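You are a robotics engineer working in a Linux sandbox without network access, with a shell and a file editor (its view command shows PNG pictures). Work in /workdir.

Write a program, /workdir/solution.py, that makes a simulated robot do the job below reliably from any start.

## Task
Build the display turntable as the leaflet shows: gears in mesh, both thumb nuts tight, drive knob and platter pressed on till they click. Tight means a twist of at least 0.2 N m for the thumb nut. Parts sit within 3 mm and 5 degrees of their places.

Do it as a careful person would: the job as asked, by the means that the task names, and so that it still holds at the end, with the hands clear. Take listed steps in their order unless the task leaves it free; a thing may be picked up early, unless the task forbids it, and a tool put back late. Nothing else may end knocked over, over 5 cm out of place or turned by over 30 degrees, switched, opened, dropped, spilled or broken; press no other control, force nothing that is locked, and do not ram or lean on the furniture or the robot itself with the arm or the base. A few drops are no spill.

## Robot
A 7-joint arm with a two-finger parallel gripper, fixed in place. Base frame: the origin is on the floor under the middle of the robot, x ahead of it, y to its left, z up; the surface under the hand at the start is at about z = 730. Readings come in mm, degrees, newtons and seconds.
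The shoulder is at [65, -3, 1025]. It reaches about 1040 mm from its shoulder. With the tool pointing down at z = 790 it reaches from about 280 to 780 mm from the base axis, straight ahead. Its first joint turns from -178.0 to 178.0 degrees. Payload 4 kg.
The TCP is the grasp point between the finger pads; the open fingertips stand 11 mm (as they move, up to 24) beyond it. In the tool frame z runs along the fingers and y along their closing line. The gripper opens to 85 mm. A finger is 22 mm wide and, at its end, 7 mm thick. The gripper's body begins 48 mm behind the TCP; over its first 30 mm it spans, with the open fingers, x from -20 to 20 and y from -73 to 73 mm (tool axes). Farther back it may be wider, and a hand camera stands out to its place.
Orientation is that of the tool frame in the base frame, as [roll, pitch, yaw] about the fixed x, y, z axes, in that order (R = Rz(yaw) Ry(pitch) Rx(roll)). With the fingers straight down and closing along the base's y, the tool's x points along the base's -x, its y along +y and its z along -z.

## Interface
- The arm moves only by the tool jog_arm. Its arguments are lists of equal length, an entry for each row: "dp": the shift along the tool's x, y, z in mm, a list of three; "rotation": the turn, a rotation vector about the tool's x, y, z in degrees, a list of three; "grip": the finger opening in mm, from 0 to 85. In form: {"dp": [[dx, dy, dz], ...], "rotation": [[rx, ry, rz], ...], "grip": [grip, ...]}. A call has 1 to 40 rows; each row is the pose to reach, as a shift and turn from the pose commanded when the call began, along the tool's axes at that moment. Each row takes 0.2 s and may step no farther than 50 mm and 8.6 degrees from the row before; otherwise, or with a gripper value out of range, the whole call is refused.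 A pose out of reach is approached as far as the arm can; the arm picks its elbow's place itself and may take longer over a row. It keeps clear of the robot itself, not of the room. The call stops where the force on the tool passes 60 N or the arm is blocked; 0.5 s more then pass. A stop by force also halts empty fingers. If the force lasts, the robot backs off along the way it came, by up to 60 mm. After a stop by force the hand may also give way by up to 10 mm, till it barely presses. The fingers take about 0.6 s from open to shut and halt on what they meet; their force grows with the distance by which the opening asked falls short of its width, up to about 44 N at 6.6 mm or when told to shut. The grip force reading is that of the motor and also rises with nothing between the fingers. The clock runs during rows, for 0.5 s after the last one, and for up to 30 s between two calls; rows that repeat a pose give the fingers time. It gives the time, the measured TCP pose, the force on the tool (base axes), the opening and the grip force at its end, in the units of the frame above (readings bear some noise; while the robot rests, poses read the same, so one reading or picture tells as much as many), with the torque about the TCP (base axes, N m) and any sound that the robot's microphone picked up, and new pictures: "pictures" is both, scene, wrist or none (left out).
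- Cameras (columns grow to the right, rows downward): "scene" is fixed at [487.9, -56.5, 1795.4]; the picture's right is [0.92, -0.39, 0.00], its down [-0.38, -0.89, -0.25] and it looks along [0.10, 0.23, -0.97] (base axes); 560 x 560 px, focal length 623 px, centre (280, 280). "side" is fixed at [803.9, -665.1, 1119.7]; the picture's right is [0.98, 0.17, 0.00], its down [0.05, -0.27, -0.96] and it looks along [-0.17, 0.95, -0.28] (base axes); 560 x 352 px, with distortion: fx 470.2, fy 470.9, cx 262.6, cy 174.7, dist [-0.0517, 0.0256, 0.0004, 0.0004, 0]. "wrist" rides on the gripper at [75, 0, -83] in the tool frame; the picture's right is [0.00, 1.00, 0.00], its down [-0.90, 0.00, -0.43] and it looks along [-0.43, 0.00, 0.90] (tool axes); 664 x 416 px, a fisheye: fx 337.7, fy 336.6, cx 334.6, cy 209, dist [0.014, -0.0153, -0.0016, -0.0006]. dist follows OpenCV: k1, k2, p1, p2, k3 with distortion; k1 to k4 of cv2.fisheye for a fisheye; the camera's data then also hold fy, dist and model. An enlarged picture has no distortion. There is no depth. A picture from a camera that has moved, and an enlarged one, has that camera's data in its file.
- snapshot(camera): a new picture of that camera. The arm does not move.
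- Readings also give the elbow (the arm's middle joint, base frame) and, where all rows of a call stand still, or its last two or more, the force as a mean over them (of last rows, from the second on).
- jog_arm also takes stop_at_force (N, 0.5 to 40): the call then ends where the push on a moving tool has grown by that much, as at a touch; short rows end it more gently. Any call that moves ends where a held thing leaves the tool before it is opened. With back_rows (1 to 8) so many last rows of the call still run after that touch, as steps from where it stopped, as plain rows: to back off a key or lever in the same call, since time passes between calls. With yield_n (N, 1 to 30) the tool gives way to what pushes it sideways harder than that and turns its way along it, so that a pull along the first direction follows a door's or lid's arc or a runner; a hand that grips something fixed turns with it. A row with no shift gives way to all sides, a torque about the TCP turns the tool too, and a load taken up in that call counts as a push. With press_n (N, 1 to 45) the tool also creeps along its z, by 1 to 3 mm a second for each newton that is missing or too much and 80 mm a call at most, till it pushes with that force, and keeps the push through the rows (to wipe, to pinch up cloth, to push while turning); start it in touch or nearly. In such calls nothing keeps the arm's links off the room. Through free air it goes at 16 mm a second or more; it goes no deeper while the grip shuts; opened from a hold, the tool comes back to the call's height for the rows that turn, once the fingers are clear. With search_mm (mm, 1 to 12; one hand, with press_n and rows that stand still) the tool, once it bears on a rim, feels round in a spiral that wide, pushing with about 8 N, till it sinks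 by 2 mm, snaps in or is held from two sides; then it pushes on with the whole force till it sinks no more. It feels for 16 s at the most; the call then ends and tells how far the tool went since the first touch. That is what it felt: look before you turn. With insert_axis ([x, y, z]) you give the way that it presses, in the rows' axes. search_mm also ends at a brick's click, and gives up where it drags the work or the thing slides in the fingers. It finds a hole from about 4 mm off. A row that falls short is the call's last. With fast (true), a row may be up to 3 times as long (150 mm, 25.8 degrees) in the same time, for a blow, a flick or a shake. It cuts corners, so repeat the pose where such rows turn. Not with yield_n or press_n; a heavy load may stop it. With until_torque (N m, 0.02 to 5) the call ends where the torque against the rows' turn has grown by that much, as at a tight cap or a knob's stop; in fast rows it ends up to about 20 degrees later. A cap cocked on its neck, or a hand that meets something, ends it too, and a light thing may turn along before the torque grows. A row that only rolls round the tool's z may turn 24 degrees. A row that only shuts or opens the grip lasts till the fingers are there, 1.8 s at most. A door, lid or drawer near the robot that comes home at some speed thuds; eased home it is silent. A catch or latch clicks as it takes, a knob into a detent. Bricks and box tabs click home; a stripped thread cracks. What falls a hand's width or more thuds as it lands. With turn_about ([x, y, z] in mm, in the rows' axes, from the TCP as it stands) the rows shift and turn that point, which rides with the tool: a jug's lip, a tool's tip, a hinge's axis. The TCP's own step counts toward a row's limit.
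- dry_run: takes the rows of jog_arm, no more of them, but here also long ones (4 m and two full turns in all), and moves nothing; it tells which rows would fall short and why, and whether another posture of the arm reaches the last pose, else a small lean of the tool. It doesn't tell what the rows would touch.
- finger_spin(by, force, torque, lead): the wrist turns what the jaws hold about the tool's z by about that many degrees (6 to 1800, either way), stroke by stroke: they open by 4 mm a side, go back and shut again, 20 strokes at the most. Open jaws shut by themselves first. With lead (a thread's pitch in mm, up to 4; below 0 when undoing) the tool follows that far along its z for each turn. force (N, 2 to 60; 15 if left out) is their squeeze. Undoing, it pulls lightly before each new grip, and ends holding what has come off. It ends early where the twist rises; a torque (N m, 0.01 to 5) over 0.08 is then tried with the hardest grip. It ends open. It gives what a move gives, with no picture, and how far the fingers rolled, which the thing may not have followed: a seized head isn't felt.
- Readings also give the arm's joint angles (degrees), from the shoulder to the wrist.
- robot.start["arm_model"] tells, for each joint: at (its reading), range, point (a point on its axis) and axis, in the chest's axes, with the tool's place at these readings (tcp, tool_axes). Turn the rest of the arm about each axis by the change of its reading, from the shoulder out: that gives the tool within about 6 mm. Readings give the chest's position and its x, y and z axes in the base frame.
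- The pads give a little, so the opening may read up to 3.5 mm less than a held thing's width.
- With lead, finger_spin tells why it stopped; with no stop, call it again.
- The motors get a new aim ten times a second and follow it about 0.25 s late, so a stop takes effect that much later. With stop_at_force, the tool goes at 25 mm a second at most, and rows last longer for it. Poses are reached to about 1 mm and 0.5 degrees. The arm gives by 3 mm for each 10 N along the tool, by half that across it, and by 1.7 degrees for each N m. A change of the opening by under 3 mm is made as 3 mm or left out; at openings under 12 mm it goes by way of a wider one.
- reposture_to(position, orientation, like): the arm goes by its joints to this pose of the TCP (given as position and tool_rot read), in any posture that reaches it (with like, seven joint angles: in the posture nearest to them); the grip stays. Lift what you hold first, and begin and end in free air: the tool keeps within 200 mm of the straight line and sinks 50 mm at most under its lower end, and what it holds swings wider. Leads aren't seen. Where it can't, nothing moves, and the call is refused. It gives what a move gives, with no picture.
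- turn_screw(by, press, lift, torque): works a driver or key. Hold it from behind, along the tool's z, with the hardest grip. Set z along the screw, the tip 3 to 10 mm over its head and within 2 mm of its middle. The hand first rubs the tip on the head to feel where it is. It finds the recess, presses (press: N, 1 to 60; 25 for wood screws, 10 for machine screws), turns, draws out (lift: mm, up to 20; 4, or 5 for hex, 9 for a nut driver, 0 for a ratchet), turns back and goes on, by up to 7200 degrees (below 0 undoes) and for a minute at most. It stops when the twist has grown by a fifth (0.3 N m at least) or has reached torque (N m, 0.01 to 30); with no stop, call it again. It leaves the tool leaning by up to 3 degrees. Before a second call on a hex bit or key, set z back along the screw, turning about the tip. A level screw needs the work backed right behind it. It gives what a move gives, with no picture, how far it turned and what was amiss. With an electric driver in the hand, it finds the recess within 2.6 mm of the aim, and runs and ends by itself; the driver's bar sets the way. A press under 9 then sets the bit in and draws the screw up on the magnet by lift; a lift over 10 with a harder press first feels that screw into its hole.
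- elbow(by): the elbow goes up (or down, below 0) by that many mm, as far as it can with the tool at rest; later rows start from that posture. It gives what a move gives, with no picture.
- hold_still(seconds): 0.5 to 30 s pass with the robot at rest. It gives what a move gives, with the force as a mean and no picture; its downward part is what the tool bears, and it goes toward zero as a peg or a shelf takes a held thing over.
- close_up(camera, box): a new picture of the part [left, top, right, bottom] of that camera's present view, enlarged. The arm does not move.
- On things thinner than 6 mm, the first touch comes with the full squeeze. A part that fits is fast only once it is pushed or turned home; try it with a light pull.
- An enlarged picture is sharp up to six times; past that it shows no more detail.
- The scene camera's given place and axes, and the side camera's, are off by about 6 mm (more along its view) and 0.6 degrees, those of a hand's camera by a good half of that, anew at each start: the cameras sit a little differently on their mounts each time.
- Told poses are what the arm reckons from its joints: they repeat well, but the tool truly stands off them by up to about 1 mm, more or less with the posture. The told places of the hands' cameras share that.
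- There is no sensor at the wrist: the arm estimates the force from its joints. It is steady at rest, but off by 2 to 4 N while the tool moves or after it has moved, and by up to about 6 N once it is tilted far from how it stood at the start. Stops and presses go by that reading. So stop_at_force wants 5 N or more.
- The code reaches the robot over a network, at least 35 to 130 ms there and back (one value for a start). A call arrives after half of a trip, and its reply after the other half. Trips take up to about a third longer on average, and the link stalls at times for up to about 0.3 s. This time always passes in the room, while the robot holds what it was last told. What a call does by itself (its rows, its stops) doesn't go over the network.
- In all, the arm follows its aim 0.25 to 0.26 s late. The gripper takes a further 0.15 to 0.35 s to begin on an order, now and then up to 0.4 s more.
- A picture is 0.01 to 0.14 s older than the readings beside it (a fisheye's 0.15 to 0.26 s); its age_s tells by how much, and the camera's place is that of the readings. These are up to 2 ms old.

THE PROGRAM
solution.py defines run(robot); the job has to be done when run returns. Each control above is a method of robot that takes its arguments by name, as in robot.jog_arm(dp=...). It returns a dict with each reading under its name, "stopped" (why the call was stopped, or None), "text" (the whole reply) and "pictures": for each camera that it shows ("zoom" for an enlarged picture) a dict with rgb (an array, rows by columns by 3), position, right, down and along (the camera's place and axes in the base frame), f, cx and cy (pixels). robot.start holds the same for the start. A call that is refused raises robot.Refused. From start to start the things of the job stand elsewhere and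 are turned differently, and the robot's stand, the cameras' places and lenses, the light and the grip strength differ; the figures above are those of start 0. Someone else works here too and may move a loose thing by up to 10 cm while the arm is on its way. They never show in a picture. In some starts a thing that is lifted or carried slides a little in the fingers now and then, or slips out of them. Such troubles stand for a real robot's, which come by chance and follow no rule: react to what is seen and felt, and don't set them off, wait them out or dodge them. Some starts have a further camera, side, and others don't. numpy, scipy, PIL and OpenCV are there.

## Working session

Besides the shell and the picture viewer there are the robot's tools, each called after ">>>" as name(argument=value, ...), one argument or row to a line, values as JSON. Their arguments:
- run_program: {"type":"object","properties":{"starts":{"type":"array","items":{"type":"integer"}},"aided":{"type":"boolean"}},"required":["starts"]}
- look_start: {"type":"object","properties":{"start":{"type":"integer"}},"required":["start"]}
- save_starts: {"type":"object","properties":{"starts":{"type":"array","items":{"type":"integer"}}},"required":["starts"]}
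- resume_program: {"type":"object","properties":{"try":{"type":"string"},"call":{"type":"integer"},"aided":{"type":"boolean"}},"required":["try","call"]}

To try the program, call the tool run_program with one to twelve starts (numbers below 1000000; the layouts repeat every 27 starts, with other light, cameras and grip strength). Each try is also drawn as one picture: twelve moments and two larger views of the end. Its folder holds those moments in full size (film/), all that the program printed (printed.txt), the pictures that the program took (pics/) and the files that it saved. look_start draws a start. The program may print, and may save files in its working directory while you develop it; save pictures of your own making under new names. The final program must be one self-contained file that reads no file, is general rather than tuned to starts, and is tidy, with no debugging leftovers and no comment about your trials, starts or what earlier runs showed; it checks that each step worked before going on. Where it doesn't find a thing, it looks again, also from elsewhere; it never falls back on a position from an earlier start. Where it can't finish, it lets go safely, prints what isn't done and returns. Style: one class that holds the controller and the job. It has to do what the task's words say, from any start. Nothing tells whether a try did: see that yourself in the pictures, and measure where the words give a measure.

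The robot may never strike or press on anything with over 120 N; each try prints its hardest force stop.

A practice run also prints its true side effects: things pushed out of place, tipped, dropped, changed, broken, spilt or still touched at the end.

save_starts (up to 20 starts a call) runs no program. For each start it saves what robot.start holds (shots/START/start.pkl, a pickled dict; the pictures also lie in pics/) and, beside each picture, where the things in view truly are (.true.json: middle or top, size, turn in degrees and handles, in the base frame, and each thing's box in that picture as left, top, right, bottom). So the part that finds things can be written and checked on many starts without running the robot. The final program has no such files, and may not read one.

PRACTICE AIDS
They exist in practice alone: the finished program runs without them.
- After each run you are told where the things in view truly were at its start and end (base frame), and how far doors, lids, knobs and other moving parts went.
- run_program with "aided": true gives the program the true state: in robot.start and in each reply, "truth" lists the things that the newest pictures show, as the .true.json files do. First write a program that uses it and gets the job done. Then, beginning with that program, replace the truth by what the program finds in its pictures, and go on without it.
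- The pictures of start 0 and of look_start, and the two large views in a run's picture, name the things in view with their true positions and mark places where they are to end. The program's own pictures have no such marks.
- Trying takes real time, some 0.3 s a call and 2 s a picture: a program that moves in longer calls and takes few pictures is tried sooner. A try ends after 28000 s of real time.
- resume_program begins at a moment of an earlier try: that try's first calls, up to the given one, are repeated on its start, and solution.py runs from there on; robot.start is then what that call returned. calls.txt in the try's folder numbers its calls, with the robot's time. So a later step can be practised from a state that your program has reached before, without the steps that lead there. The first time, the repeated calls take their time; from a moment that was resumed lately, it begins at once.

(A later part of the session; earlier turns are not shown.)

```bash
cd /workdir && cat dev/p1_shapes.py
```

```text
"""Builds the display turntable in the order of its leaflet.

Lengths are in mm, angles in degrees and poses are 4 x 4 matrices in the robot's base frame.
Things are found and measured by fitting their outlines to the edges in the pictures.
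"""
from types import SimpleNamespace

import cv2
import numpy as np
from scipy.optimize import least_squares
from scipy.spatial.transform import Rotation

# ---------------------------------------------------------------- the kit

POSTS = (-103.0, 103.0)
PINS = {'red gear': -57.0, 'yellow gear': -21.5, 'white gear': 29.0}
TEETH = {'red gear': 12, 'yellow gear': 16, 'white gear': 24}
PLATE_TOP, WASHER_TOP, PIN_TOP, POST_TOP = 12.0, 14.0, 30.0, 57.0
BAR_FOOT, BAR_TOP, SHAFT_TOP = 35.0, 44.0, 58.0
THREAD_PITCH = 1.25


def shape(drums=(), blocks=(), rings=(), walls=(), lines=(), **more):
    """A thing in its own frame, standing on z = 0 with everything round centred on the x axis.

    Solids: drums (x, radius, z0, z1) and blocks (low corner, high corner).
    Edges: rings (x, radius, z), walls (x, radius, z0, z1) and lines (start, end, weight).
    """
    return SimpleNamespace(drums=list(drums), blocks=list(blocks), rings=list(rings),
                           walls=list(walls), lines=list(lines), **more)


def outline(half_x, half_y, z, weight):
    corners = [(-half_x, -half_y, z), (half_x, -half_y, z), (half_x, half_y, z), (-half_x, half_y, z)]
    return [(corners[i - 1], corners[i], weight) for i in range(4)]


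def gear(teeth, shaft, colour):
    root, tip = 1.25 * teeth - 3.125, 1.25 * teeth + 2.5
    drums = [(0, tip, 0, 6), (0, root, 6, 8), (0, 9, 8, 20)]
    rings = [(0, root, 8), (0, 9, 20)]
    walls = [(0, 9, 8, 20)]
    if shaft:
        drums += [(0, 6, 20, 31.2), (0, 4.5, 31.2, 42.8)]
        rings += [(0, 6, 31.2), (0, 4.5, 42.8), (0, 3.3, 44)]
        walls += [(0, 6, 20, 31.2), (0, 4.5, 31.2, 42.8)]
    else:
        rings += [(0, 3.2, 20)]
    return shape(drums, rings=rings, walls=walls, radius=tip, height=44 if shaft else 20,
                 grip_width=18, grip_from=8, grip_to=20, colour=colour, face=(8, 9.5, root - 0.5),
                 mark=(8, [root]))


# grip_*: the width of the band that the fingers hold, and its lower and upper end.
# face: height and radii of a ring-shaped area that has the thing's colour.
# mark: height and radii of the rings by which it is first spotted.
SHAPES = {
    'white gear': gear(24, True, 'white'),
    'yellow gear': gear(16, False, 'yellow'),
    'red gear': gear(12, True, 'red'),
    'spacer': shape([(0, 9, 0, 23)], rings=[(0, 9, 23), (0, 4.35, 23), (0, 9, 0)], walls=[(0, 9, 0, 23)],
                    radius=9, height=23, grip_width=18, grip_from=2, grip_to=23,
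                    colour='dark', face=(23, 5, 8), mark=(23, [9, 4.35])),
    'thumb nut': shape([(0, 13, 0, 13)], rings=[(0, 12.9, 13), (0, 4.35, 13), (0, 13, 0)],
                       walls=[(0, 13, 0, 13)], radius=13, height=13, grip_width=26, grip_from=0.5,
                       grip_to=13, colour='brass', face=(13, 6, 11), mark=(13, [12.9, 4.35])),
    'drive knob': shape([(0, 18, 0, 17), (0, 15, 17, 20)], rings=[(0, 15, 20), (0, 18, 17), (0, 18, 0)],
                        walls=[(0, 18, 0, 17)], radius=18, height=20, grip_width=36, grip_from=1.5,
                        grip_to=17, colour='blue', face=(20, 2, 13), mark=(18, [18, 15])),
    'platter': shape([(0, 55, 0, 6), (0, 12, 6, 20.5)],
                     rings=[(0, 55, 6), (0, 48.75, 6), (0, 47.25, 6), (0, 30.75, 6), (0, 29.25, 6), (0, 10.6, 22)],
                     radius=55, height=22, grip_width=24, grip_from=6.5, grip_to=20.5,
                     colour='dark', face=(6, 33, 45), mark=(6, [55, 48.75, 30.75])),
    'model mount': shape([(0, 16, 0, 21), (0, 4, 21, 58), (0, 6, 58, 62.7)],
                         rings=[(0, 16, 21), (0, 16, 0), (0, 6, 62.7), (0, 3, 66)],
                         walls=[(0, 16, 0, 21), (0, 4, 26, 56)], radius=16, height=66, grip_width=32,
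                         grip_from=2.5, grip_to=21, colour='steel', face=(23, 7, 14), mark=(21, [16])),
    'bridge bar': shape(blocks=[((-118, -16, 0), (118, 16, 9))], lines=outline(118, 16, 9, 0.5),
                        rings=[(x, 4.35, 9) for x in POSTS] + [(-57, 6.35, 9), (29, 6.35, 9)],
                        radius=119, height=9, grip_width=32, grip_from=0, grip_to=9),
    'base': shape([(x, 3, WASHER_TOP, PIN_TOP - 1) for x in PINS.values()]
                  + [(x, 4, PLATE_TOP, POST_TOP - 1) for x in POSTS],
                  blocks=[((-125, -45, 0), (125, 45, 10.9))], lines=outline(124.6, 44.4, 11.1, 0.1),
                  rings=[(x, r, z) for x in PINS.values() for r, z in ((7, WASHER_TOP), (2, PIN_TOP))]
                  + [(x, 3, POST_TOP) for x in POSTS],
                  walls=[(x, 4, PLATE_TOP, POST_TOP - 4) for x in POSTS], radius=133, height=POST_TOP),
}

# The leaflet's frame lies in its sheet, at the middle of the foot: x along the foot, z up the sheet.
LEAFLET_LEAN, WALL_BEHIND_LEAFLET = 27.0, 193.0
SHAPES['leaflet'] = shape(
    blocks=[((-210, 0.2, 0), (210, 3, 297))],
    lines=[((-210, 0, 0), (210, 0, 0), 1), ((-210, 0, 0), (-210, 0, 297), 1), ((210, 0, 0), (210, 0, 297), 1)])

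# ---------------------------------------------------------------- the hand

CAMERA_AT = np.array([75.0, 0.0, -83.0])
CAMERA_PITCH = 25.5


def finger_reach(opening):
    """How far the fingertips stand beyond the TCP; the fingers swing forward as they shut."""
    return np.sqrt(57.15 ** 2 - (opening / 2 - 5.44) ** 2) - 32.7


def hand_shape(opening):
    """The gripper as it hides things from its own camera, in the tool frame."""
    gap, tip = opening / 2, finger_reach(opening)
    blocks = [((-22, -45, -140), (22, 45, -55))]
    for low, high in (((-12, gap - 0.8, tip - 39), (12, gap + 14, tip + 1.5)),
                      ((-20, gap - 3, -60), (20, gap + 32, tip - 39))):
        blocks += [(low, high), ((low[0], -high[1], low[2]), (high[0], -low[1], high[2]))]
    return shape(blocks=blocks)


def hand_balls(opening):
    """The hand and wrist as balls (x, y, z, radius) in the tool frame."""
    gap, tip = opening / 2, finger_reach(opening)
    side = [(x, gap + r, tip - back, r) for back, r in ((4, 4), (12, 5), (21, 6.5), (31, 7))
            for x in (r - 11, 0, 11 - r)]
    side += [(x, y, z, 13) for x in (-7, 7)
             for y, z in ((gap + 17, tip - 48), (gap / 2 + 38, tip / 2 - 60), (50 + gap / 4, -78))]
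    side += [(0, 22, -76, 24), (52, 28, -148, 23)]
    middle = [(-44, 0, -97, 27), (81, 0, -95, 26), (50, 0, -115, 14)]
    middle += [(0, 0, z, 42) for z in (-115, -145, -175, -205)] + [(0, 0, z, 52) for z in (-250, -310)]
    return np.array(side + [(x, -y, z, r) for x, y, z, r in side] + middle)


# ---------------------------------------------------------------- geometry

UP = np.array([0.0, 0.0, 1.0])
inverse, norm = np.linalg.inv, np.linalg.norm


def frame(position=(0, 0, 0), rotation=(0, 0, 0)):
    """A pose from a position and a rotation vector."""
    pose = np.eye(4)
    pose[:3, :3] = Rotation.from_rotvec(rotation, degrees=True).as_matrix()
    pose[:3, 3] = position
    return pose


def upright(position, yaw=0.0):
    return frame(position, (0, 0, yaw))


def shifted(pose, by):
    return frame(by) @ pose


def carry(pose, points):
    return np.asarray(points, float) @ pose[:3, :3].T + pose[:3, 3]


def rotation_of(pose):
    return Rotation.from_matrix(pose[:3, :3]).as_rotvec(degrees=True)


def heading(vector):
    return float(np.degrees(np.arctan2(vector[1], vector[0])))


def level(azimuth):
    return np.array([np.cos(np.radians(azimuth)), np.sin(np.radians(azimuth)), 0.0])


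def unit(vectors):
    return vectors / np.maximum(norm(vectors, axis=-1, keepdims=True), 1e-9)


def wrap(angle, period=360.0):
    return (angle + period / 2) % period - period / 2


def swing(start, end):
    """The shortest rotation vector that takes one direction to another."""
    axis = np.cross(start, end)
    return unit(axis) * np.degrees(np.arctan2(norm(axis), np.dot(start, end)))


def tilt_of(pose):
    return float(norm(swing(UP, pose[:3, 2])))


def hand_pose(position, yaw, lean=(0, 0, 0)):
    """The tool pointing down with its camera towards yaw, then leant by a rotation vector."""
    return frame(position, lean) @ upright((0, 0, 0), yaw) @ frame(rotation=(180, 0, 0))


def yaw_and_lean(pose):
    lean = swing(-UP, pose[:3, 2])
    return heading((frame(rotation=-lean) @ pose)[:3, 0]), lean


def lean_towards(azimuth, tilt):
    return level(azimuth - 90) * tilt


def circle(radius, count):
    angles = np.arange(count) * 2 * np.pi / count
    return radius * np.column_stack([np.cos(angles), np.sin(angles), np.zeros(count)])


def distance_to(body, pose, points):
    """The distance of each point from the body's solids; below zero inside them."""
    local = carry(inverse(pose), points)
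    excess = [np.column_stack([np.hypot(local[:, 0] - x, local[:, 1]) - radius,
                               np.maximum(z0 - local[:, 2], local[:, 2] - z1)])
              for x, radius, z0, z1 in body.drums]
    excess += [np.maximum(np.subtract(low, local), local - high) for low, high in body.blocks]
    return np.min([norm(np.maximum(e, 0), axis=1) + np.minimum(e.max(axis=1), 0) for e in excess], axis=0)


def hidden_by(body, pose, points, eye):
    """Tells for each point whether the body stands between it and the eye."""
    to_body = inverse(pose)
    start = carry(to_body, points)
    ray = carry(to_body, eye) - start
    ray[np.abs(ray) < 1e-9] = 1e-9
    hidden = np.zeros(len(start), bool)
    for x, radius, z0, z1 in body.drums:
        ends = np.clip(np.sort((np.array([z0 + 0.05, z1 - 0.05]) - start[:, 2:]) / ray[:, 2:]), 0, 1)
        offset, flat = start[:, :2] - (x, 0), ray[:, :2]
        nearest = np.clip(-(offset * flat).sum(1) / (flat * flat).sum(1), ends[:, 0], ends[:, 1])
        hidden |= (ends[:, 1] > ends[:, 0]) & (norm(offset + flat * nearest[:, None], axis=1) < radius - 0.12)
    for low, high in body.blocks:
        ends = np.sort(np.stack([(np.add(low, 0.05) - start) / ray, (np.add(high, -0.05) - start) / ray]), axis=0)
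        hidden |= np.maximum(ends[0].max(1), 0) < np.minimum(ends[1].min(1), 1)
    return hidden
```

```bash
cd /workdir && cat dev/p2_vision.py
```

```text
# ---------------------------------------------------------------- pictures


def make_view(picture, correction):
    """A picture with its camera; the correction is the error of the camera's told pose."""
    told = np.eye(4)
    told[:3, :3] = Rotation.from_matrix(
        np.column_stack([picture['right'], picture['down'], picture['along']])).as_matrix()
    told[:3, 3] = picture['position']
    return SimpleNamespace(
        told=told, pose=told @ correction, rgb=picture['rgb'],
        smooth=cv2.GaussianBlur(picture['rgb'].astype(np.float32), (0, 0), 0.9),
        focal=np.array([picture['f'], picture.get('fy', picture['f'])]),
        centre=np.array([picture['cx'], picture['cy']]),
        model=picture.get('model'), dist=picture.get('dist'), screens=[])


def project(view, points):
    """Pixel positions of points; what is behind the camera falls far outside the picture."""
    local = carry(inverse(view.pose), points)
    flat, depth = local[..., :2], local[..., 2:]
    if view.model == 'fisheye':
        radius = np.maximum(norm(flat, axis=-1, keepdims=True), 1e-9)
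        angle = np.arctan2(radius, depth)
        flat = flat / radius * angle * np.polyval([*view.dist[::-1], 1], np.minimum(angle, 1.4) ** 2)
    else:
        flat = flat / np.maximum(depth, 1e-3)
        if view.dist is not None:
            square = np.minimum((flat ** 2).sum(-1, keepdims=True), 1.5)
            flat = flat * (1 + view.dist[0] * square + view.dist[1] * square ** 2)
    return np.clip(flat * view.focal + view.centre - 0.5, -3e4, 3e4)


def sample(image, pixels):
    """Values of the image at pixel positions, given as an array of rows by columns by two."""
    return cv2.remap(image, pixels.astype(np.float32), None, cv2.INTER_LINEAR, borderMode=cv2.BORDER_REPLICATE)


def in_sight(view, points, margin=4):
    """Tells for each point whether it is in the picture and behind none of the view's screens."""
    pixels = project(view, points)
    seen = ((pixels > margin) & (pixels < np.array(view.rgb.shape[1::-1]) - margin)).all(axis=-1)
    for body, pose in view.screens:
        seen[seen] = ~hidden_by(body, pose, points[seen], view.pose[:3, 3])
    return seen


def pixels_per_mm(view, point):
    return view.focal[0] / norm(point - view.pose[:3, 3])


def edge_points(view, body, pose):
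    """Points along the body's edges that the view should show.

    Gives for each: its place in the body's frame and in the world, its weight, its pixel, the
    direction across the edge in the picture and in the world, and the pixels per mm that way.
    """
    eye = carry(inverse(pose), view.pose[:3, 3])
    pieces = []
    for x, radius, z in body.rings:
        spokes = circle(1, int(np.clip(radius * 5, 20, 56)))
        pieces.append((spokes * radius + (x, 0, z), np.cross(UP, spokes), 1.0))
    lines = list(body.lines)
    for x, radius, z0, z1 in body.walls:
        toward = eye - (x, 0, 0)
        spread = np.degrees(np.arccos(min(1.0, radius / max(norm(toward[:2]), 1e-6))))
        if spread > 45:
            for side in (-1, 1):
                foot = level(heading(toward) + side * spread) * radius + (x, 0, 0)
                lines.append((foot + UP * z0, foot + UP * z1, 1.0))
    for start, end, weight in lines:
        run = np.subtract(end, start)
        count = int(np.clip(norm(run) / 2, 5, 24))
        along = (np.arange(count)[:, None] + 1) / (count + 1)
        pieces.append((start + along * run, np.tile(unit(run), (count, 1)), weight))
    local = np.vstack([piece[0] for piece in pieces])
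    tangent = np.vstack([piece[1] for piece in pieces]) @ pose[:3, :3].T
    weight = np.concatenate([np.full(len(piece[0]), piece[2]) for piece in pieces])
    world = carry(pose, local)
    keep = in_sight(view, world) & ~hidden_by(body, pose, world, view.pose[:3, 3])
    local, world, tangent = local[keep], world[keep], tangent[keep]
    across = unit(np.cross(world - view.pose[:3, 3], tangent))
    pixel = project(view, world)
    normal = unit(project(view, world + 0.1 * tangent) - pixel)[:, ::-1] * (1, -1)
    scale = ((project(view, world + 0.1 * across) - pixel) * normal).sum(1) / 0.1
    return SimpleNamespace(local=local, world=world, weight=weight[keep], pixel=pixel, across=across,
                           normal=normal * np.sign(scale)[:, None], scale=np.maximum(np.abs(scale), 1e-3),
                           count=len(local))


def match_edges(view, edges, reach):
    """Looks across each edge point for the picture's edge; gives its offset in mm and its strength."""
    width = max(2.0, reach * float(np.median(edges.scale)))
    steps = np.arange(-np.ceil(width) - 1, np.ceil(width) + 1.01, 0.5)
    line = edges.pixel[:, None] + edges.normal[:, None] * steps[:, None]
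    sideways = edges.normal[:, None, ::-1] * (1, -1)
    colours = sum(sample(view.smooth, line + k * sideways) for k in (-1.5, 0, 1.5)) / 3
    slope = norm(colours[:, 2:] - colours[:, :-2], axis=2)
    steps = steps[2:-2]
    left, middle, right = slope[:, :-2], slope[:, 1:-1], slope[:, 2:]
    merit = np.where((middle >= left) & (middle >= right), np.sqrt(middle) * np.exp(-0.8 * (steps / width) ** 2), 0)
    best = np.arange(edges.count), merit.argmax(axis=1)
    curve = np.minimum(left[best] - 2 * middle[best] + right[best], -1e-6)
    offset = steps[best[1]] + np.clip(0.25 * (left[best] - right[best]) / curve, -0.5, 0.5)
    return offset / edges.scale, np.where(merit[best] > 0, middle[best], 0)


def edge_map(image, blur):
    """The colour structure tensor (xx, xy, yy) of an image."""
    soft = cv2.GaussianBlur(image, (0, 0), blur)
    dx, dy = (cv2.Sobel(soft, cv2.CV_32F, *order) * (blur / 8) for order in ((1, 0), (0, 1)))
    return np.dstack([(dx * dx).sum(2), (dx * dy).sum(2), (dy * dy).sum(2)])


def edge_merit(tensor, nx, ny):
    """Between 0 and 1: how clearly there is an edge across the direction (nx, ny)."""
    across = tensor[..., 0] * nx * nx + 2 * tensor[..., 1] * nx * ny + tensor[..., 2] * ny * ny
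    along = tensor[..., 0] + tensor[..., 2] - across
    clear = np.maximum(np.sqrt(np.maximum(across, 0)) - 1.5 * np.sqrt(np.maximum(along, 0)), 0)
    return clear / (clear + 4)


def snap(view, body, poses, span, directions=((1, 0, 0), (0, 1, 0)), step=0.7):
    """The best of the poses, shifted by up to span along two directions to where its edges show best."""
    blur = round(max(1.0, 0.6 * step * pixels_per_mm(view, poses[0][:3, 3])), 1)
    maps = vars(view).setdefault('edge_maps', {})
    if blur not in maps:
        maps[blur] = edge_map(view.rgb.astype(np.float32), blur)
    ticks = np.arange(-round(span / step), round(span / step) + 1) * step
    grid = np.stack(np.meshgrid(ticks, ticks), axis=-1).reshape(-1, 2)
    directions = np.asarray(directions, float)
    best = -1.0, poses[0]
    for pose in poses:
        edges = edge_points(view, body, pose)
        if edges.count < 12:
            continue
        pixels = project(view, edges.world[None] + (grid @ directions)[:, None])
        merit = edge_merit(sample(maps[blur], pixels), *edges.normal.T) @ edges.weight / edges.weight.sum()
        if merit.max() > best[0]:
            best = merit.max(), shifted(pose, grid[merit.argmax()] @ directions)
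    return best[1]


def fit(view, body, pose, slack, reaches=(1.5, 1.0, 0.6, 0.5)):
    """Moves the pose till the body's edges lie on the picture's.

    slack: how far the pose may be off along and about its own x, y, z axes (0 holds it fixed).
    Gives the pose, its support (the share of edge points that meet an edge) and those points.
    """
    slack = np.asarray(slack, float)
    first, change = pose, np.zeros(6)
    for reach in (*reaches, None):
        edges = edge_points(view, body, pose)
        if edges.count < 20:
            return SimpleNamespace(pose=pose, support=0.0, count=edges.count)
        offset, strength = match_edges(view, edges, reach or reaches[-1])
        weight = edges.weight * np.clip((strength - 1.5) / 4, 0, 1)
        if reach is None:
            break
        across = edges.across @ pose[:3, :3]
        effect = np.hstack([across, np.radians(np.cross(edges.local, across))]) * slack
        softness = np.maximum(reach / 4, 0.35 / edges.scale)
        step = np.zeros(6)
        for _ in range(6):
            trust = weight / (1 + ((offset - effect @ step) / softness) ** 2) / (2 * softness) ** 2
            step = np.linalg.solve(effect.T @ (effect * trust[:, None]) + np.eye(6),
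                                   effect.T @ (trust * offset) - change)
        change += step
        pose = first @ frame((change * slack)[:3], (change * slack)[3:])
    met = (np.abs(offset) < np.maximum(0.25, 0.9 / edges.scale)) & (strength > 2.5)
    return SimpleNamespace(pose=pose, support=float(edges.weight @ met / edges.weight.sum()), count=edges.count,
                           local=edges.local, across=edges.across, weight=weight,
                           found=edges.world + edges.across * offset[:, None])


def tooth_phase(view, kind, pose):
    """The heading of one of the gear's teeth and how clearly the teeth show."""
    teeth = TEETH[kind]
    spokes = circle(1, 16 * teeth)
    points = carry(pose, spokes * (1.25 * teeth + 0.3) + UP * 7)
    seen = in_sight(view, points) & ~hidden_by(SHAPES[kind], pose, points, view.pose[:3, 3])
    if seen.sum() < 48:
        return 0.0, 0.0
    tint = sample(view.smooth, project(view, points[seen])[None])[0, :, 0]
    wave = (tint - tint.mean()) @ (spokes[seen] @ (1, 1j, 0)) ** teeth
    phase = heading(pose[:3, 0]) + np.degrees(np.angle(wave)) / teeth
    return phase, float(abs(wave) / seen.sum() / (tint.std() + 1))
```

```bash
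cd /workdir && cat dev/p4_robot.py
```

```text
# ---------------------------------------------------------------- the robot and the job

FLY_HEIGHT = 78.0


class TurntableBuilder:
    """Drives the robot, keeps track of where things are and builds the turntable."""

    def __init__(self, robot):
        self.robot = robot
        self.read(robot.start)
        self.aim = self.tool.copy()
        self.grip = 85.0
        self.lenses = dict(robot.start['pictures'])
        self.corrections = {'wrist': np.eye(4), 'scene': np.eye(4)}
        model = robot.start['arm_model']
        shoulder, elbow, wrist = (np.array(model['point'][i]) for i in (1, 3, 5))
        self.shoulder = np.array([*model['point'][0][:2], shoulder[2]]) + robot.start['chest position']
        self.arm_length = norm(elbow - shoulder) + norm(wrist - elbow)
        self.hand_length = norm(wrist - model['tcp'])
        self.mat_z = 732.0
        self.base = self.leaflet = self.held = None
        self.loose = []
        self.fitted = []

    # ------------------------------------------------------------ moving

    def read(self, reply):
        self.reply = reply
        self.tool = frame(reply['position'])
        self.tool[:3, :3] = Rotation.from_euler('xyz', reply['tool_rot'], degrees=True).as_matrix()
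        return reply

    def jog(self, poses, grip=None, **options):
        """Runs the tool through the poses, a row each; tells whether it got through unstopped."""
        self.grip = self.grip if grip is None else float(np.clip(grip, 0, 85))
        for first in range(0, len(poses), 40):
            rows = [inverse(self.aim) @ pose for pose in poses[first:first + 40]]
            reply = self.read(self.robot.jog_arm(
                dp=[row[:3, 3].tolist() for row in rows], rotation=[rotation_of(row).tolist() for row in rows],
                grip=[self.grip] * len(rows), **options))
            self.aim = self.aim @ rows[-1]
            if reply['stopped'] or 'out of reach' in reply['text'] or 'press_n' in options:
                self.aim = self.tool.copy()
                if reply['stopped'] or 'press_n' not in options:
                    return False
        return True

    def bearing(self, point):
        return heading(point - self.shoulder)

    def roll_of(self, pose):
        """The hand's yaw against the arm's plane, which is about the last joint's angle."""
        return wrap(yaw_and_lean(pose)[0] - self.bearing(pose[:3, 3]))

    def path(self, start, goals, step=35.0, turn=7.0):
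        """Poses along straight legs, turning the hand the way round that its last joint allows."""
        joints = self.reply['joint angles']
        roll = joints[6] + joints[4] * np.cos(np.radians(joints[5]))
        roll += wrap(self.roll_of(start) - roll)
        state = np.r_[start[:3, 3], self.bearing(start[:3, 3]) + roll, yaw_and_lean(start)[1]]
        poses = []
        for goal in goals:
            end = np.r_[goal[:3, 3], self.bearing(goal[:3, 3]) + self.roll_of(goal), yaw_and_lean(goal)[1]]
            change = end - state
            count = int(np.ceil(max(norm(change[:3]) / step, (abs(change[3]) + norm(change[4:])) / turn, 0.5)))
            for share in np.arange(1, count + 1) / count:
                between = state + change * share
                poses.append(hand_pose(between[:3], between[3], between[4:]))
            state = end
        return poses

    def line_to(self, goal, step=20.0, rest=2, **options):
        return self.jog(self.path(self.aim, [goal], step) + [goal] * rest, **options)

    def resync(self):
        """At rest in free air, takes the measured pose for the commanded one if the two disagree."""
        error = inverse(self.aim) @ self.tool
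        if norm(error[:3, 3]) > 0.7 or norm(rotation_of(error)) > 0.4:
            self.aim = self.tool.copy()

        self.jog([self.aim] * 3, grip=opening)

    def reachable(self, pose, spare=8.0):
        wrist = carry(pose, (0, 0, -self.hand_length))
        return 300 < norm(wrist - self.shoulder) < self.arm_length - spare and abs(self.roll_of(pose)) < 155

    def obstacles(self, but=None):
        """The shapes and poses of everything on the bench."""
        found = [(SHAPES[thing.kind], thing.pose) for thing in self.loose if thing is not but]
        if self.base is not None:
            found.append((SHAPES['base'], self.base))
            found += [(SHAPES[kind], self.base @ seat) for kind, seat in self.fitted]
        return found

    def clearance(self, poses, opening, but=None, cargo=True):
        """The least gap between the hand at these poses and the things, the leaflet and the wall."""
        balls = hand_balls(opening)
        if cargo and self.held is not None:
            balls = np.vstack([balls, self.cargo_balls()])
        points = np.vstack([carry(pose, balls[:, :3]) for pose in poses])
        radii = np.tile(balls[:, 3], len(poses))
        gaps = [distance_to(body, pose, points) - radii for body, pose in self.obstacles(but)]
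        gaps.append(np.where(radii > 8, points[:, 2] - radii - self.mat_z, np.inf))
        if self.leaflet is not None:
            wrists = np.array([carry(pose, (0, 0, -self.hand_length)) for pose in poses])
            forearm = [wrists + unit(self.shoulder - wrists) * (1, 1, 0) * along for along in (70, 140, 210)]
            points, radii = np.vstack([points, *forearm]), np.r_[radii, np.full(3 * len(poses), 50.0)]
            in_sheet = carry(inverse(self.leaflet), points)
            behind = (points - self.leaflet[:3, 3]) @ level(heading(self.leaflet[:3, 1]))
            stand = np.max([np.abs(in_sheet[:, 0]) - 180, -in_sheet[:, 1], points[:, 2] - self.mat_z - 260], axis=0)
            gaps += [gap - radii - 4 for gap in (distance_to(SHAPES['leaflet'], self.leaflet, points), stand,
                                                 WALL_BEHIND_LEAFLET - behind)]
        return min(gap.min() for gap in gaps)

    def cargo_balls(self):
        """The underside of the held part as balls in the tool frame."""
        if self.held.kind == 'bridge bar':
            points = [(x, y, 4) for x in np.linspace(-114, 114, 15) for y in (-12, 12)]
        else:
            points = circle(SHAPES[self.held.kind].radius - 4, 12) + UP * 4
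        return np.column_stack([carry(self.held.pose, points), np.full(len(points), 4.0)])

    def aloft(self, pose):
        """The pose, raised if need be so that hand and cargo pass over all that stands on the bench."""
        balls = hand_balls(self.grip)
        if self.held is not None:
            balls = np.vstack([balls, self.cargo_balls()])
        lowest = (carry(pose, balls[:, :3])[:, 2] - balls[:, 3]).min()
        return shifted(pose, UP * max(0.0, self.mat_z + FLY_HEIGHT - lowest))

    def travel(self, goal, grip=None):
        """Takes the hand up, across by a free route and down to the goal; tells whether it arrived."""
        opening = max(self.reply['opening'], self.grip if grip is None else grip)
        start, end = self.aloft(self.aim), self.aloft(goal)
        best = None
        for back, up in ((0, 0), (0, 40), (60, 0), (60, 40), (120, 20), (180, 40), (240, 60)):
            away = -level(heading(self.leaflet[:3, 1]) if self.leaflet is not None else self.bearing(goal[:3, 3]))
            detours = [[shifted(pose, away * back * share + UP * up) for pose, share in zip((start, end), shares)]
                       for shares in ((0, 1), (1, 0), (1, 1))]
            for detour in detours if back else detours[:1]:
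                across = self.path(start, detour + [end] if back or up else [end])
                merit = min(self.clearance(across, opening), 14) - 0.01 * (back + up)
                merit -= 30 * any(norm(carry(pose, (0, 0, -self.hand_length)) - self.shoulder) > self.arm_length - 3
                                  for pose in across)
                if best is None or merit > best[0]:
                    best = merit, across
            if best[0] > 11:
                break
        if best[0] < 0:
            raise RuntimeError('there is no free way for the hand')
        rise = self.path(self.aim, [start], 20) if start[2, 3] > self.aim[2, 3] + 0.1 else []
        sink = self.path(end, [goal], 20) if end[2, 3] > goal[2, 3] + 0.1 else []
        arrived = self.jog(rise + best[1] + sink + [goal] * 3, grip)
        self.resync()
        return arrived

    # ------------------------------------------------------------ looking

    def wrist_pose(self, tool):
        """Where the wrist camera is with the tool at this pose."""
        return tool @ frame(CAMERA_AT, (0, -CAMERA_PITCH, 0)) @ upright((0, 0, 0), 90)

    def screens(self, but=None):
        found = self.obstacles(but) + [(hand_shape(self.reply['opening']), self.tool)]
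        if self.leaflet is not None:
            found.append((SHAPES['leaflet'], self.leaflet))
        if self.held is not None and but is not self.held:
            found.append((SHAPES[self.held.kind], self.tool @ self.held.pose))
        return found

    def close_up(self, point, radius, camera='wrist', but=None):
        """An enlarged view of what lies within the radius of the point."""
        wide = make_view(self.lenses[camera], self.corrections[camera])
        if camera == 'wrist':
            wide.pose = self.wrist_pose(self.tool) @ self.corrections[camera]
        size = np.array(wide.rgb.shape[1::-1])
        half = max(radius * pixels_per_mm(wide, point), size[0] / 12)
        centre = np.clip(project(wide, point), 20, size - 20)
        box = np.r_[np.maximum(centre - half, 0), np.minimum(centre + half, size)]
        picture = self.robot.close_up(camera=camera, box=[int(edge) for edge in box])['pictures']['zoom']
        view = make_view(picture, self.corrections[camera])
        view.screens = self.screens(but)
        return view

    def viewpoint(self, point, distance, yaw, lean=(0, 0, 0)):
        """The tool pose from which the wrist camera sees the point ahead of the fingers."""
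        pose = hand_pose((0, 0, 0), yaw, lean)
        sight = np.array([-np.sin(np.radians(12)), 0, np.cos(np.radians(12))])
        return shifted(pose, point - carry(pose, CAMERA_AT + sight * distance))

    def facing(self):
        """The heading square to the base that points away from the robot."""
        bearing = self.bearing(self.base[:3, 3])
        return bearing + wrap(heading(self.base[:3, 1]) - bearing, 180)

    def calibrate(self):
        """Measures the wrist camera's error and the base's pose from views of the base."""
        sightings = []
        for turn, tilt, distance in ((0, 0, 240), (0, 0, 310), (100, 0, 230), (100, 28, 220),
                                     (0, 30, 240), (-100, 28, 220), (-100, 0, 230)):
            middle, facing = carry(self.base, UP * 20), self.facing()
            options = [self.viewpoint(middle - level(facing) * back, distance, facing + turn + twist,
                                      lean_towards(self.bearing(middle), tilt))
                       for back in (0, 25, 50, 75, 100) for twist in (0, -20, 20)]
            options = [pose for pose in options if self.reachable(pose) and self.clearance([pose], 85) > 25]
            if not options or not self.travel(options[0], 85):
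                continue
            view = self.close_up(middle, 140)
            view.screens = view.screens[-2:]
            yaws = (0,) if sightings else (0, -1, 1, -2, 2, -3, 3)
            pose = snap(view, SHAPES['base'], [self.base @ upright((0, 0, 0), yaw) for yaw in yaws],
                        15 if sightings else 40, step=1.0)
            seen = fit(view, SHAPES['base'], pose, (5, 5, 10, 0.3, 0.3, 1), (4, 3, 2, 1.5, 1, 0.6, 0.5))
            self.note('calibration view', turn, tilt, seen)
            if seen.support > 0.75:
                self.base = upright(seen.pose[:3, 3], heading(seen.pose[:3, 0]))
                sightings.append((view, seen))
        if len(sightings) < 4:
            return False
        self.corrections['wrist'], self.base, error = solve_camera(sightings, self.base)
        self.mat_z = self.base[2, 3]
        self.note('calibrated', self.corrections['wrist'], self.base, error)
        return error < 0.35

    def measure_base(self, x=0.0, radius=140.0):
        """Finds the base anew in a close-up about the point x on its axis; gives that view."""
        view = self.close_up(carry(self.base, (x, 0, 25)), radius)
        around = len(self.loose), len(self.loose) + 1 + len(self.fitted)
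        for span in (3, 25):
            pose = snap(view_without(view, *around), SHAPES['base'], [self.base], span)
            view.screens[around[0]:around[1]] = [(SHAPES['base'], pose)] + [
                (SHAPES[kind], pose @ seat) for kind, seat in self.fitted]
            seen = fit(view, SHAPES['base'], pose, (3, 3, 0, 0, 0, 1))
            self.note('base', seen)
            if seen.support > 0.7:
                self.base = seen.pose
                return view
        raise RuntimeError('the base is not where it was')

    def measure_held(self):
        """Finds how the part sits in the fingers; gives the view, or None if it isn't seen there."""
        body = SHAPES[self.held.kind]
        pose = self.tool @ self.held.pose
        long = self.held.kind == 'bridge bar'
        view = self.close_up(carry(pose, UP * body.height / 2) + long * 35 * self.tool[:3, 0],
                             85 if long else body.radius + body.height / 3 + 10, but=self.held)
        view.screens = [(hand_shape(body.grip_width), self.tool)]
        pose = snap(view, body, [pose], 3, self.tool[:3, :2].T, step=0.4)
        seen = fit(view, body, pose, (2, 2, 1.5, 2, 2, 1 if long else 0))
        self.note('held', self.held.kind, seen, inverse(self.tool) @ seen.pose, self.held.pose)
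        if seen.support < 0.5:
            return None
        self.held.pose = inverse(self.tool) @ seen.pose
        return view

    # ------------------------------------------------------------ picking up

    def grasp_pose(self, kind, pose, yaw, tilt=0.0):
        """The tool pose that holds the part by its band, leaning towards yaw by tilt."""
        body = SHAPES[kind]
        lean = frame(rotation=swing(UP, pose[:3, 2]))
        tool = lean @ hand_pose((0, 0, 0), yaw, lean_towards(yaw, tilt))
        tip, gap = finger_reach(body.grip_width), body.grip_width / 2
        corners = carry(tool, [(x, y, tip) for x in (-11, 11) for y in (-gap - 8, gap + 8)])
        anchor = carry(tool, (-min(7.0, tilt / 4), 0, tip))
        height = body.grip_from + 1.8 + ((anchor - corners) @ pose[:3, 2]).max()
        tool[:3, 3] = carry(pose, UP * height) - anchor
        return shifted(tool, UP * max(0.0, self.mat_z + 1.5 - (corners[:, 2] + tool[2, 3]).min()))

    def plan_grasp(self, thing, keep=None):
        """The best free grasp: upright if there is one, else leaning as little as it can."""
        bearing = self.bearing(thing.pose[:3, 3])
        if thing.kind == 'bridge bar':
            yaws = [heading(thing.pose[:3, 0]) + half for half in (0, 180)]
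            options = [(yaw, 0) for yaw in yaws]
        else:
            options = [(bearing + turn, 0) for turn in range(-135, 136, 15)]
            options += [(bearing + turn, tilt) for tilt in range(8, 73, 4) for turn in range(-60, 61, 15)]
        best = None
        for yaw, tilt in options if keep is None else [(keep.yaw, keep.tilt)]:
            cost = (tilt + 25 * (tilt > 0)) / 6 + abs(wrap(yaw - bearing)) / 60
            if best is not None and cost > best.cost:
                continue
            grasp = self.grasp_pose(thing.kind, thing.pose, yaw, tilt)
            above = shifted(grasp, UP * (80 - tilt / 3) - grasp[:3, 2] * tilt * 0.7)
            if not (self.reachable(grasp) and self.reachable(above)):
                continue
            for spare in (16, 9):
                opening = SHAPES[thing.kind].grip_width + spare
                gap = self.clearance([grasp, shifted(grasp, UP * 25), above], opening, but=thing)
                total = cost + 0.3 * max(0, 16 - gap) + 2 * max(0, 6 - gap) + (16 - spare) / 5
                if gap > 1.5 and (best is None or total < best.cost):
                    best = SimpleNamespace(cost=total, yaw=yaw, tilt=tilt, grasp=grasp, above=above,
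                                           opening=opening, gap=gap)
        return best

    def measure_loose(self, thing):
        """Measures a part from above, close by; tells whether it is about where it was thought to be."""
        body = SHAPES[thing.kind]
        view = self.close_up(carry(thing.pose, UP * body.height / 2), body.radius + body.height / 3 + 22, but=thing)
        long = thing.kind == 'bridge bar'
        poses = [thing.pose @ upright((0, 0, 0), yaw) for yaw in ((0, -1, 1, -2, 2) if long else (0,))]
        seen = fit(view, body, snap(view, body, poses, 18), (3, 3, 1, 3, 3, 1 if long else 0), (3, 2, 1.5, 1, 0.6, 0.5))
        self.note('loose', thing.kind, seen)
        if seen.support < 0.55:
            return False
        thing.pose = seen.pose
        return True

    def pick(self, thing):
        """Picks the part up; gives the grasp."""
        plan = self.plan_grasp(thing)
        if plan is None:
            raise RuntimeError(f'there is no free grasp on the {thing.kind}')
        self.note('plan', thing.kind, plan.yaw, plan.tilt, plan.gap, plan.opening)
        self.travel(plan.above, plan.opening)
        if not self.measure_loose(thing):
            raise RuntimeError(f'the {thing.kind} is not where it was')
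        if thing.kind == 'bridge bar':
            plan.yaw += wrap(heading(thing.pose[:3, 0]) - plan.yaw, 180)
        plan = self.plan_grasp(thing, keep=plan)
        self.line_to(shifted(plan.grasp, UP * 30), rest=0)
        if not self.line_to(plan.grasp, step=4, stop_at_force=8):
            raise RuntimeError(f'the fingers met something beside the {thing.kind}')
        self.set_grip(0)
        self.held = SimpleNamespace(kind=thing.kind, pose=inverse(self.tool) @ thing.pose)
        self.held.pose[1, 3] = 0
        self.loose.remove(thing)
        self.jog(self.path(self.aim, [shifted(plan.grasp, UP * 25)], 8) + self.path(
            shifted(plan.grasp, UP * 25), [plan.above], 20))
        return plan


def view_without(view, first, last):
    other = SimpleNamespace(**vars(view))
    other.screens = view.screens[:first] + view.screens[last:]
    return other


def solve_camera(sightings, base):
    """The camera correction and the level base pose that explain all sightings, and the error left."""
    def misses(unknown):
        correction = frame(unknown[:3], unknown[3:6])
        pose = shifted(base @ upright((0, 0, 0), unknown[9]), unknown[6:9])
        errors = []
        for view, seen in sightings:
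            moved = view.told @ correction @ inverse(view.pose)
            miss = ((carry(pose, seen.local) - carry(moved, seen.found)) * seen.across).sum(1)
            errors.append(miss * np.sqrt(seen.weight))
        return errors

    prior = 0.3 / np.array([4, 4, 8, 0.4, 0.4, 0.4])
    unknown = np.zeros(10)
    for softness in (5.0, 0.3):
        unknown = least_squares(lambda u: np.concatenate(misses(u) + [u[:6] * prior]), unknown,
                                loss='soft_l1', f_scale=softness).x
    error = max(np.median(np.abs(miss[seen.weight > 0.5])) for miss, (_, seen) in zip(misses(unknown), sightings))
    return frame(unknown[:3], unknown[3:6]), shifted(base @ upright((0, 0, 0), unknown[9]), unknown[6:9]), error
```

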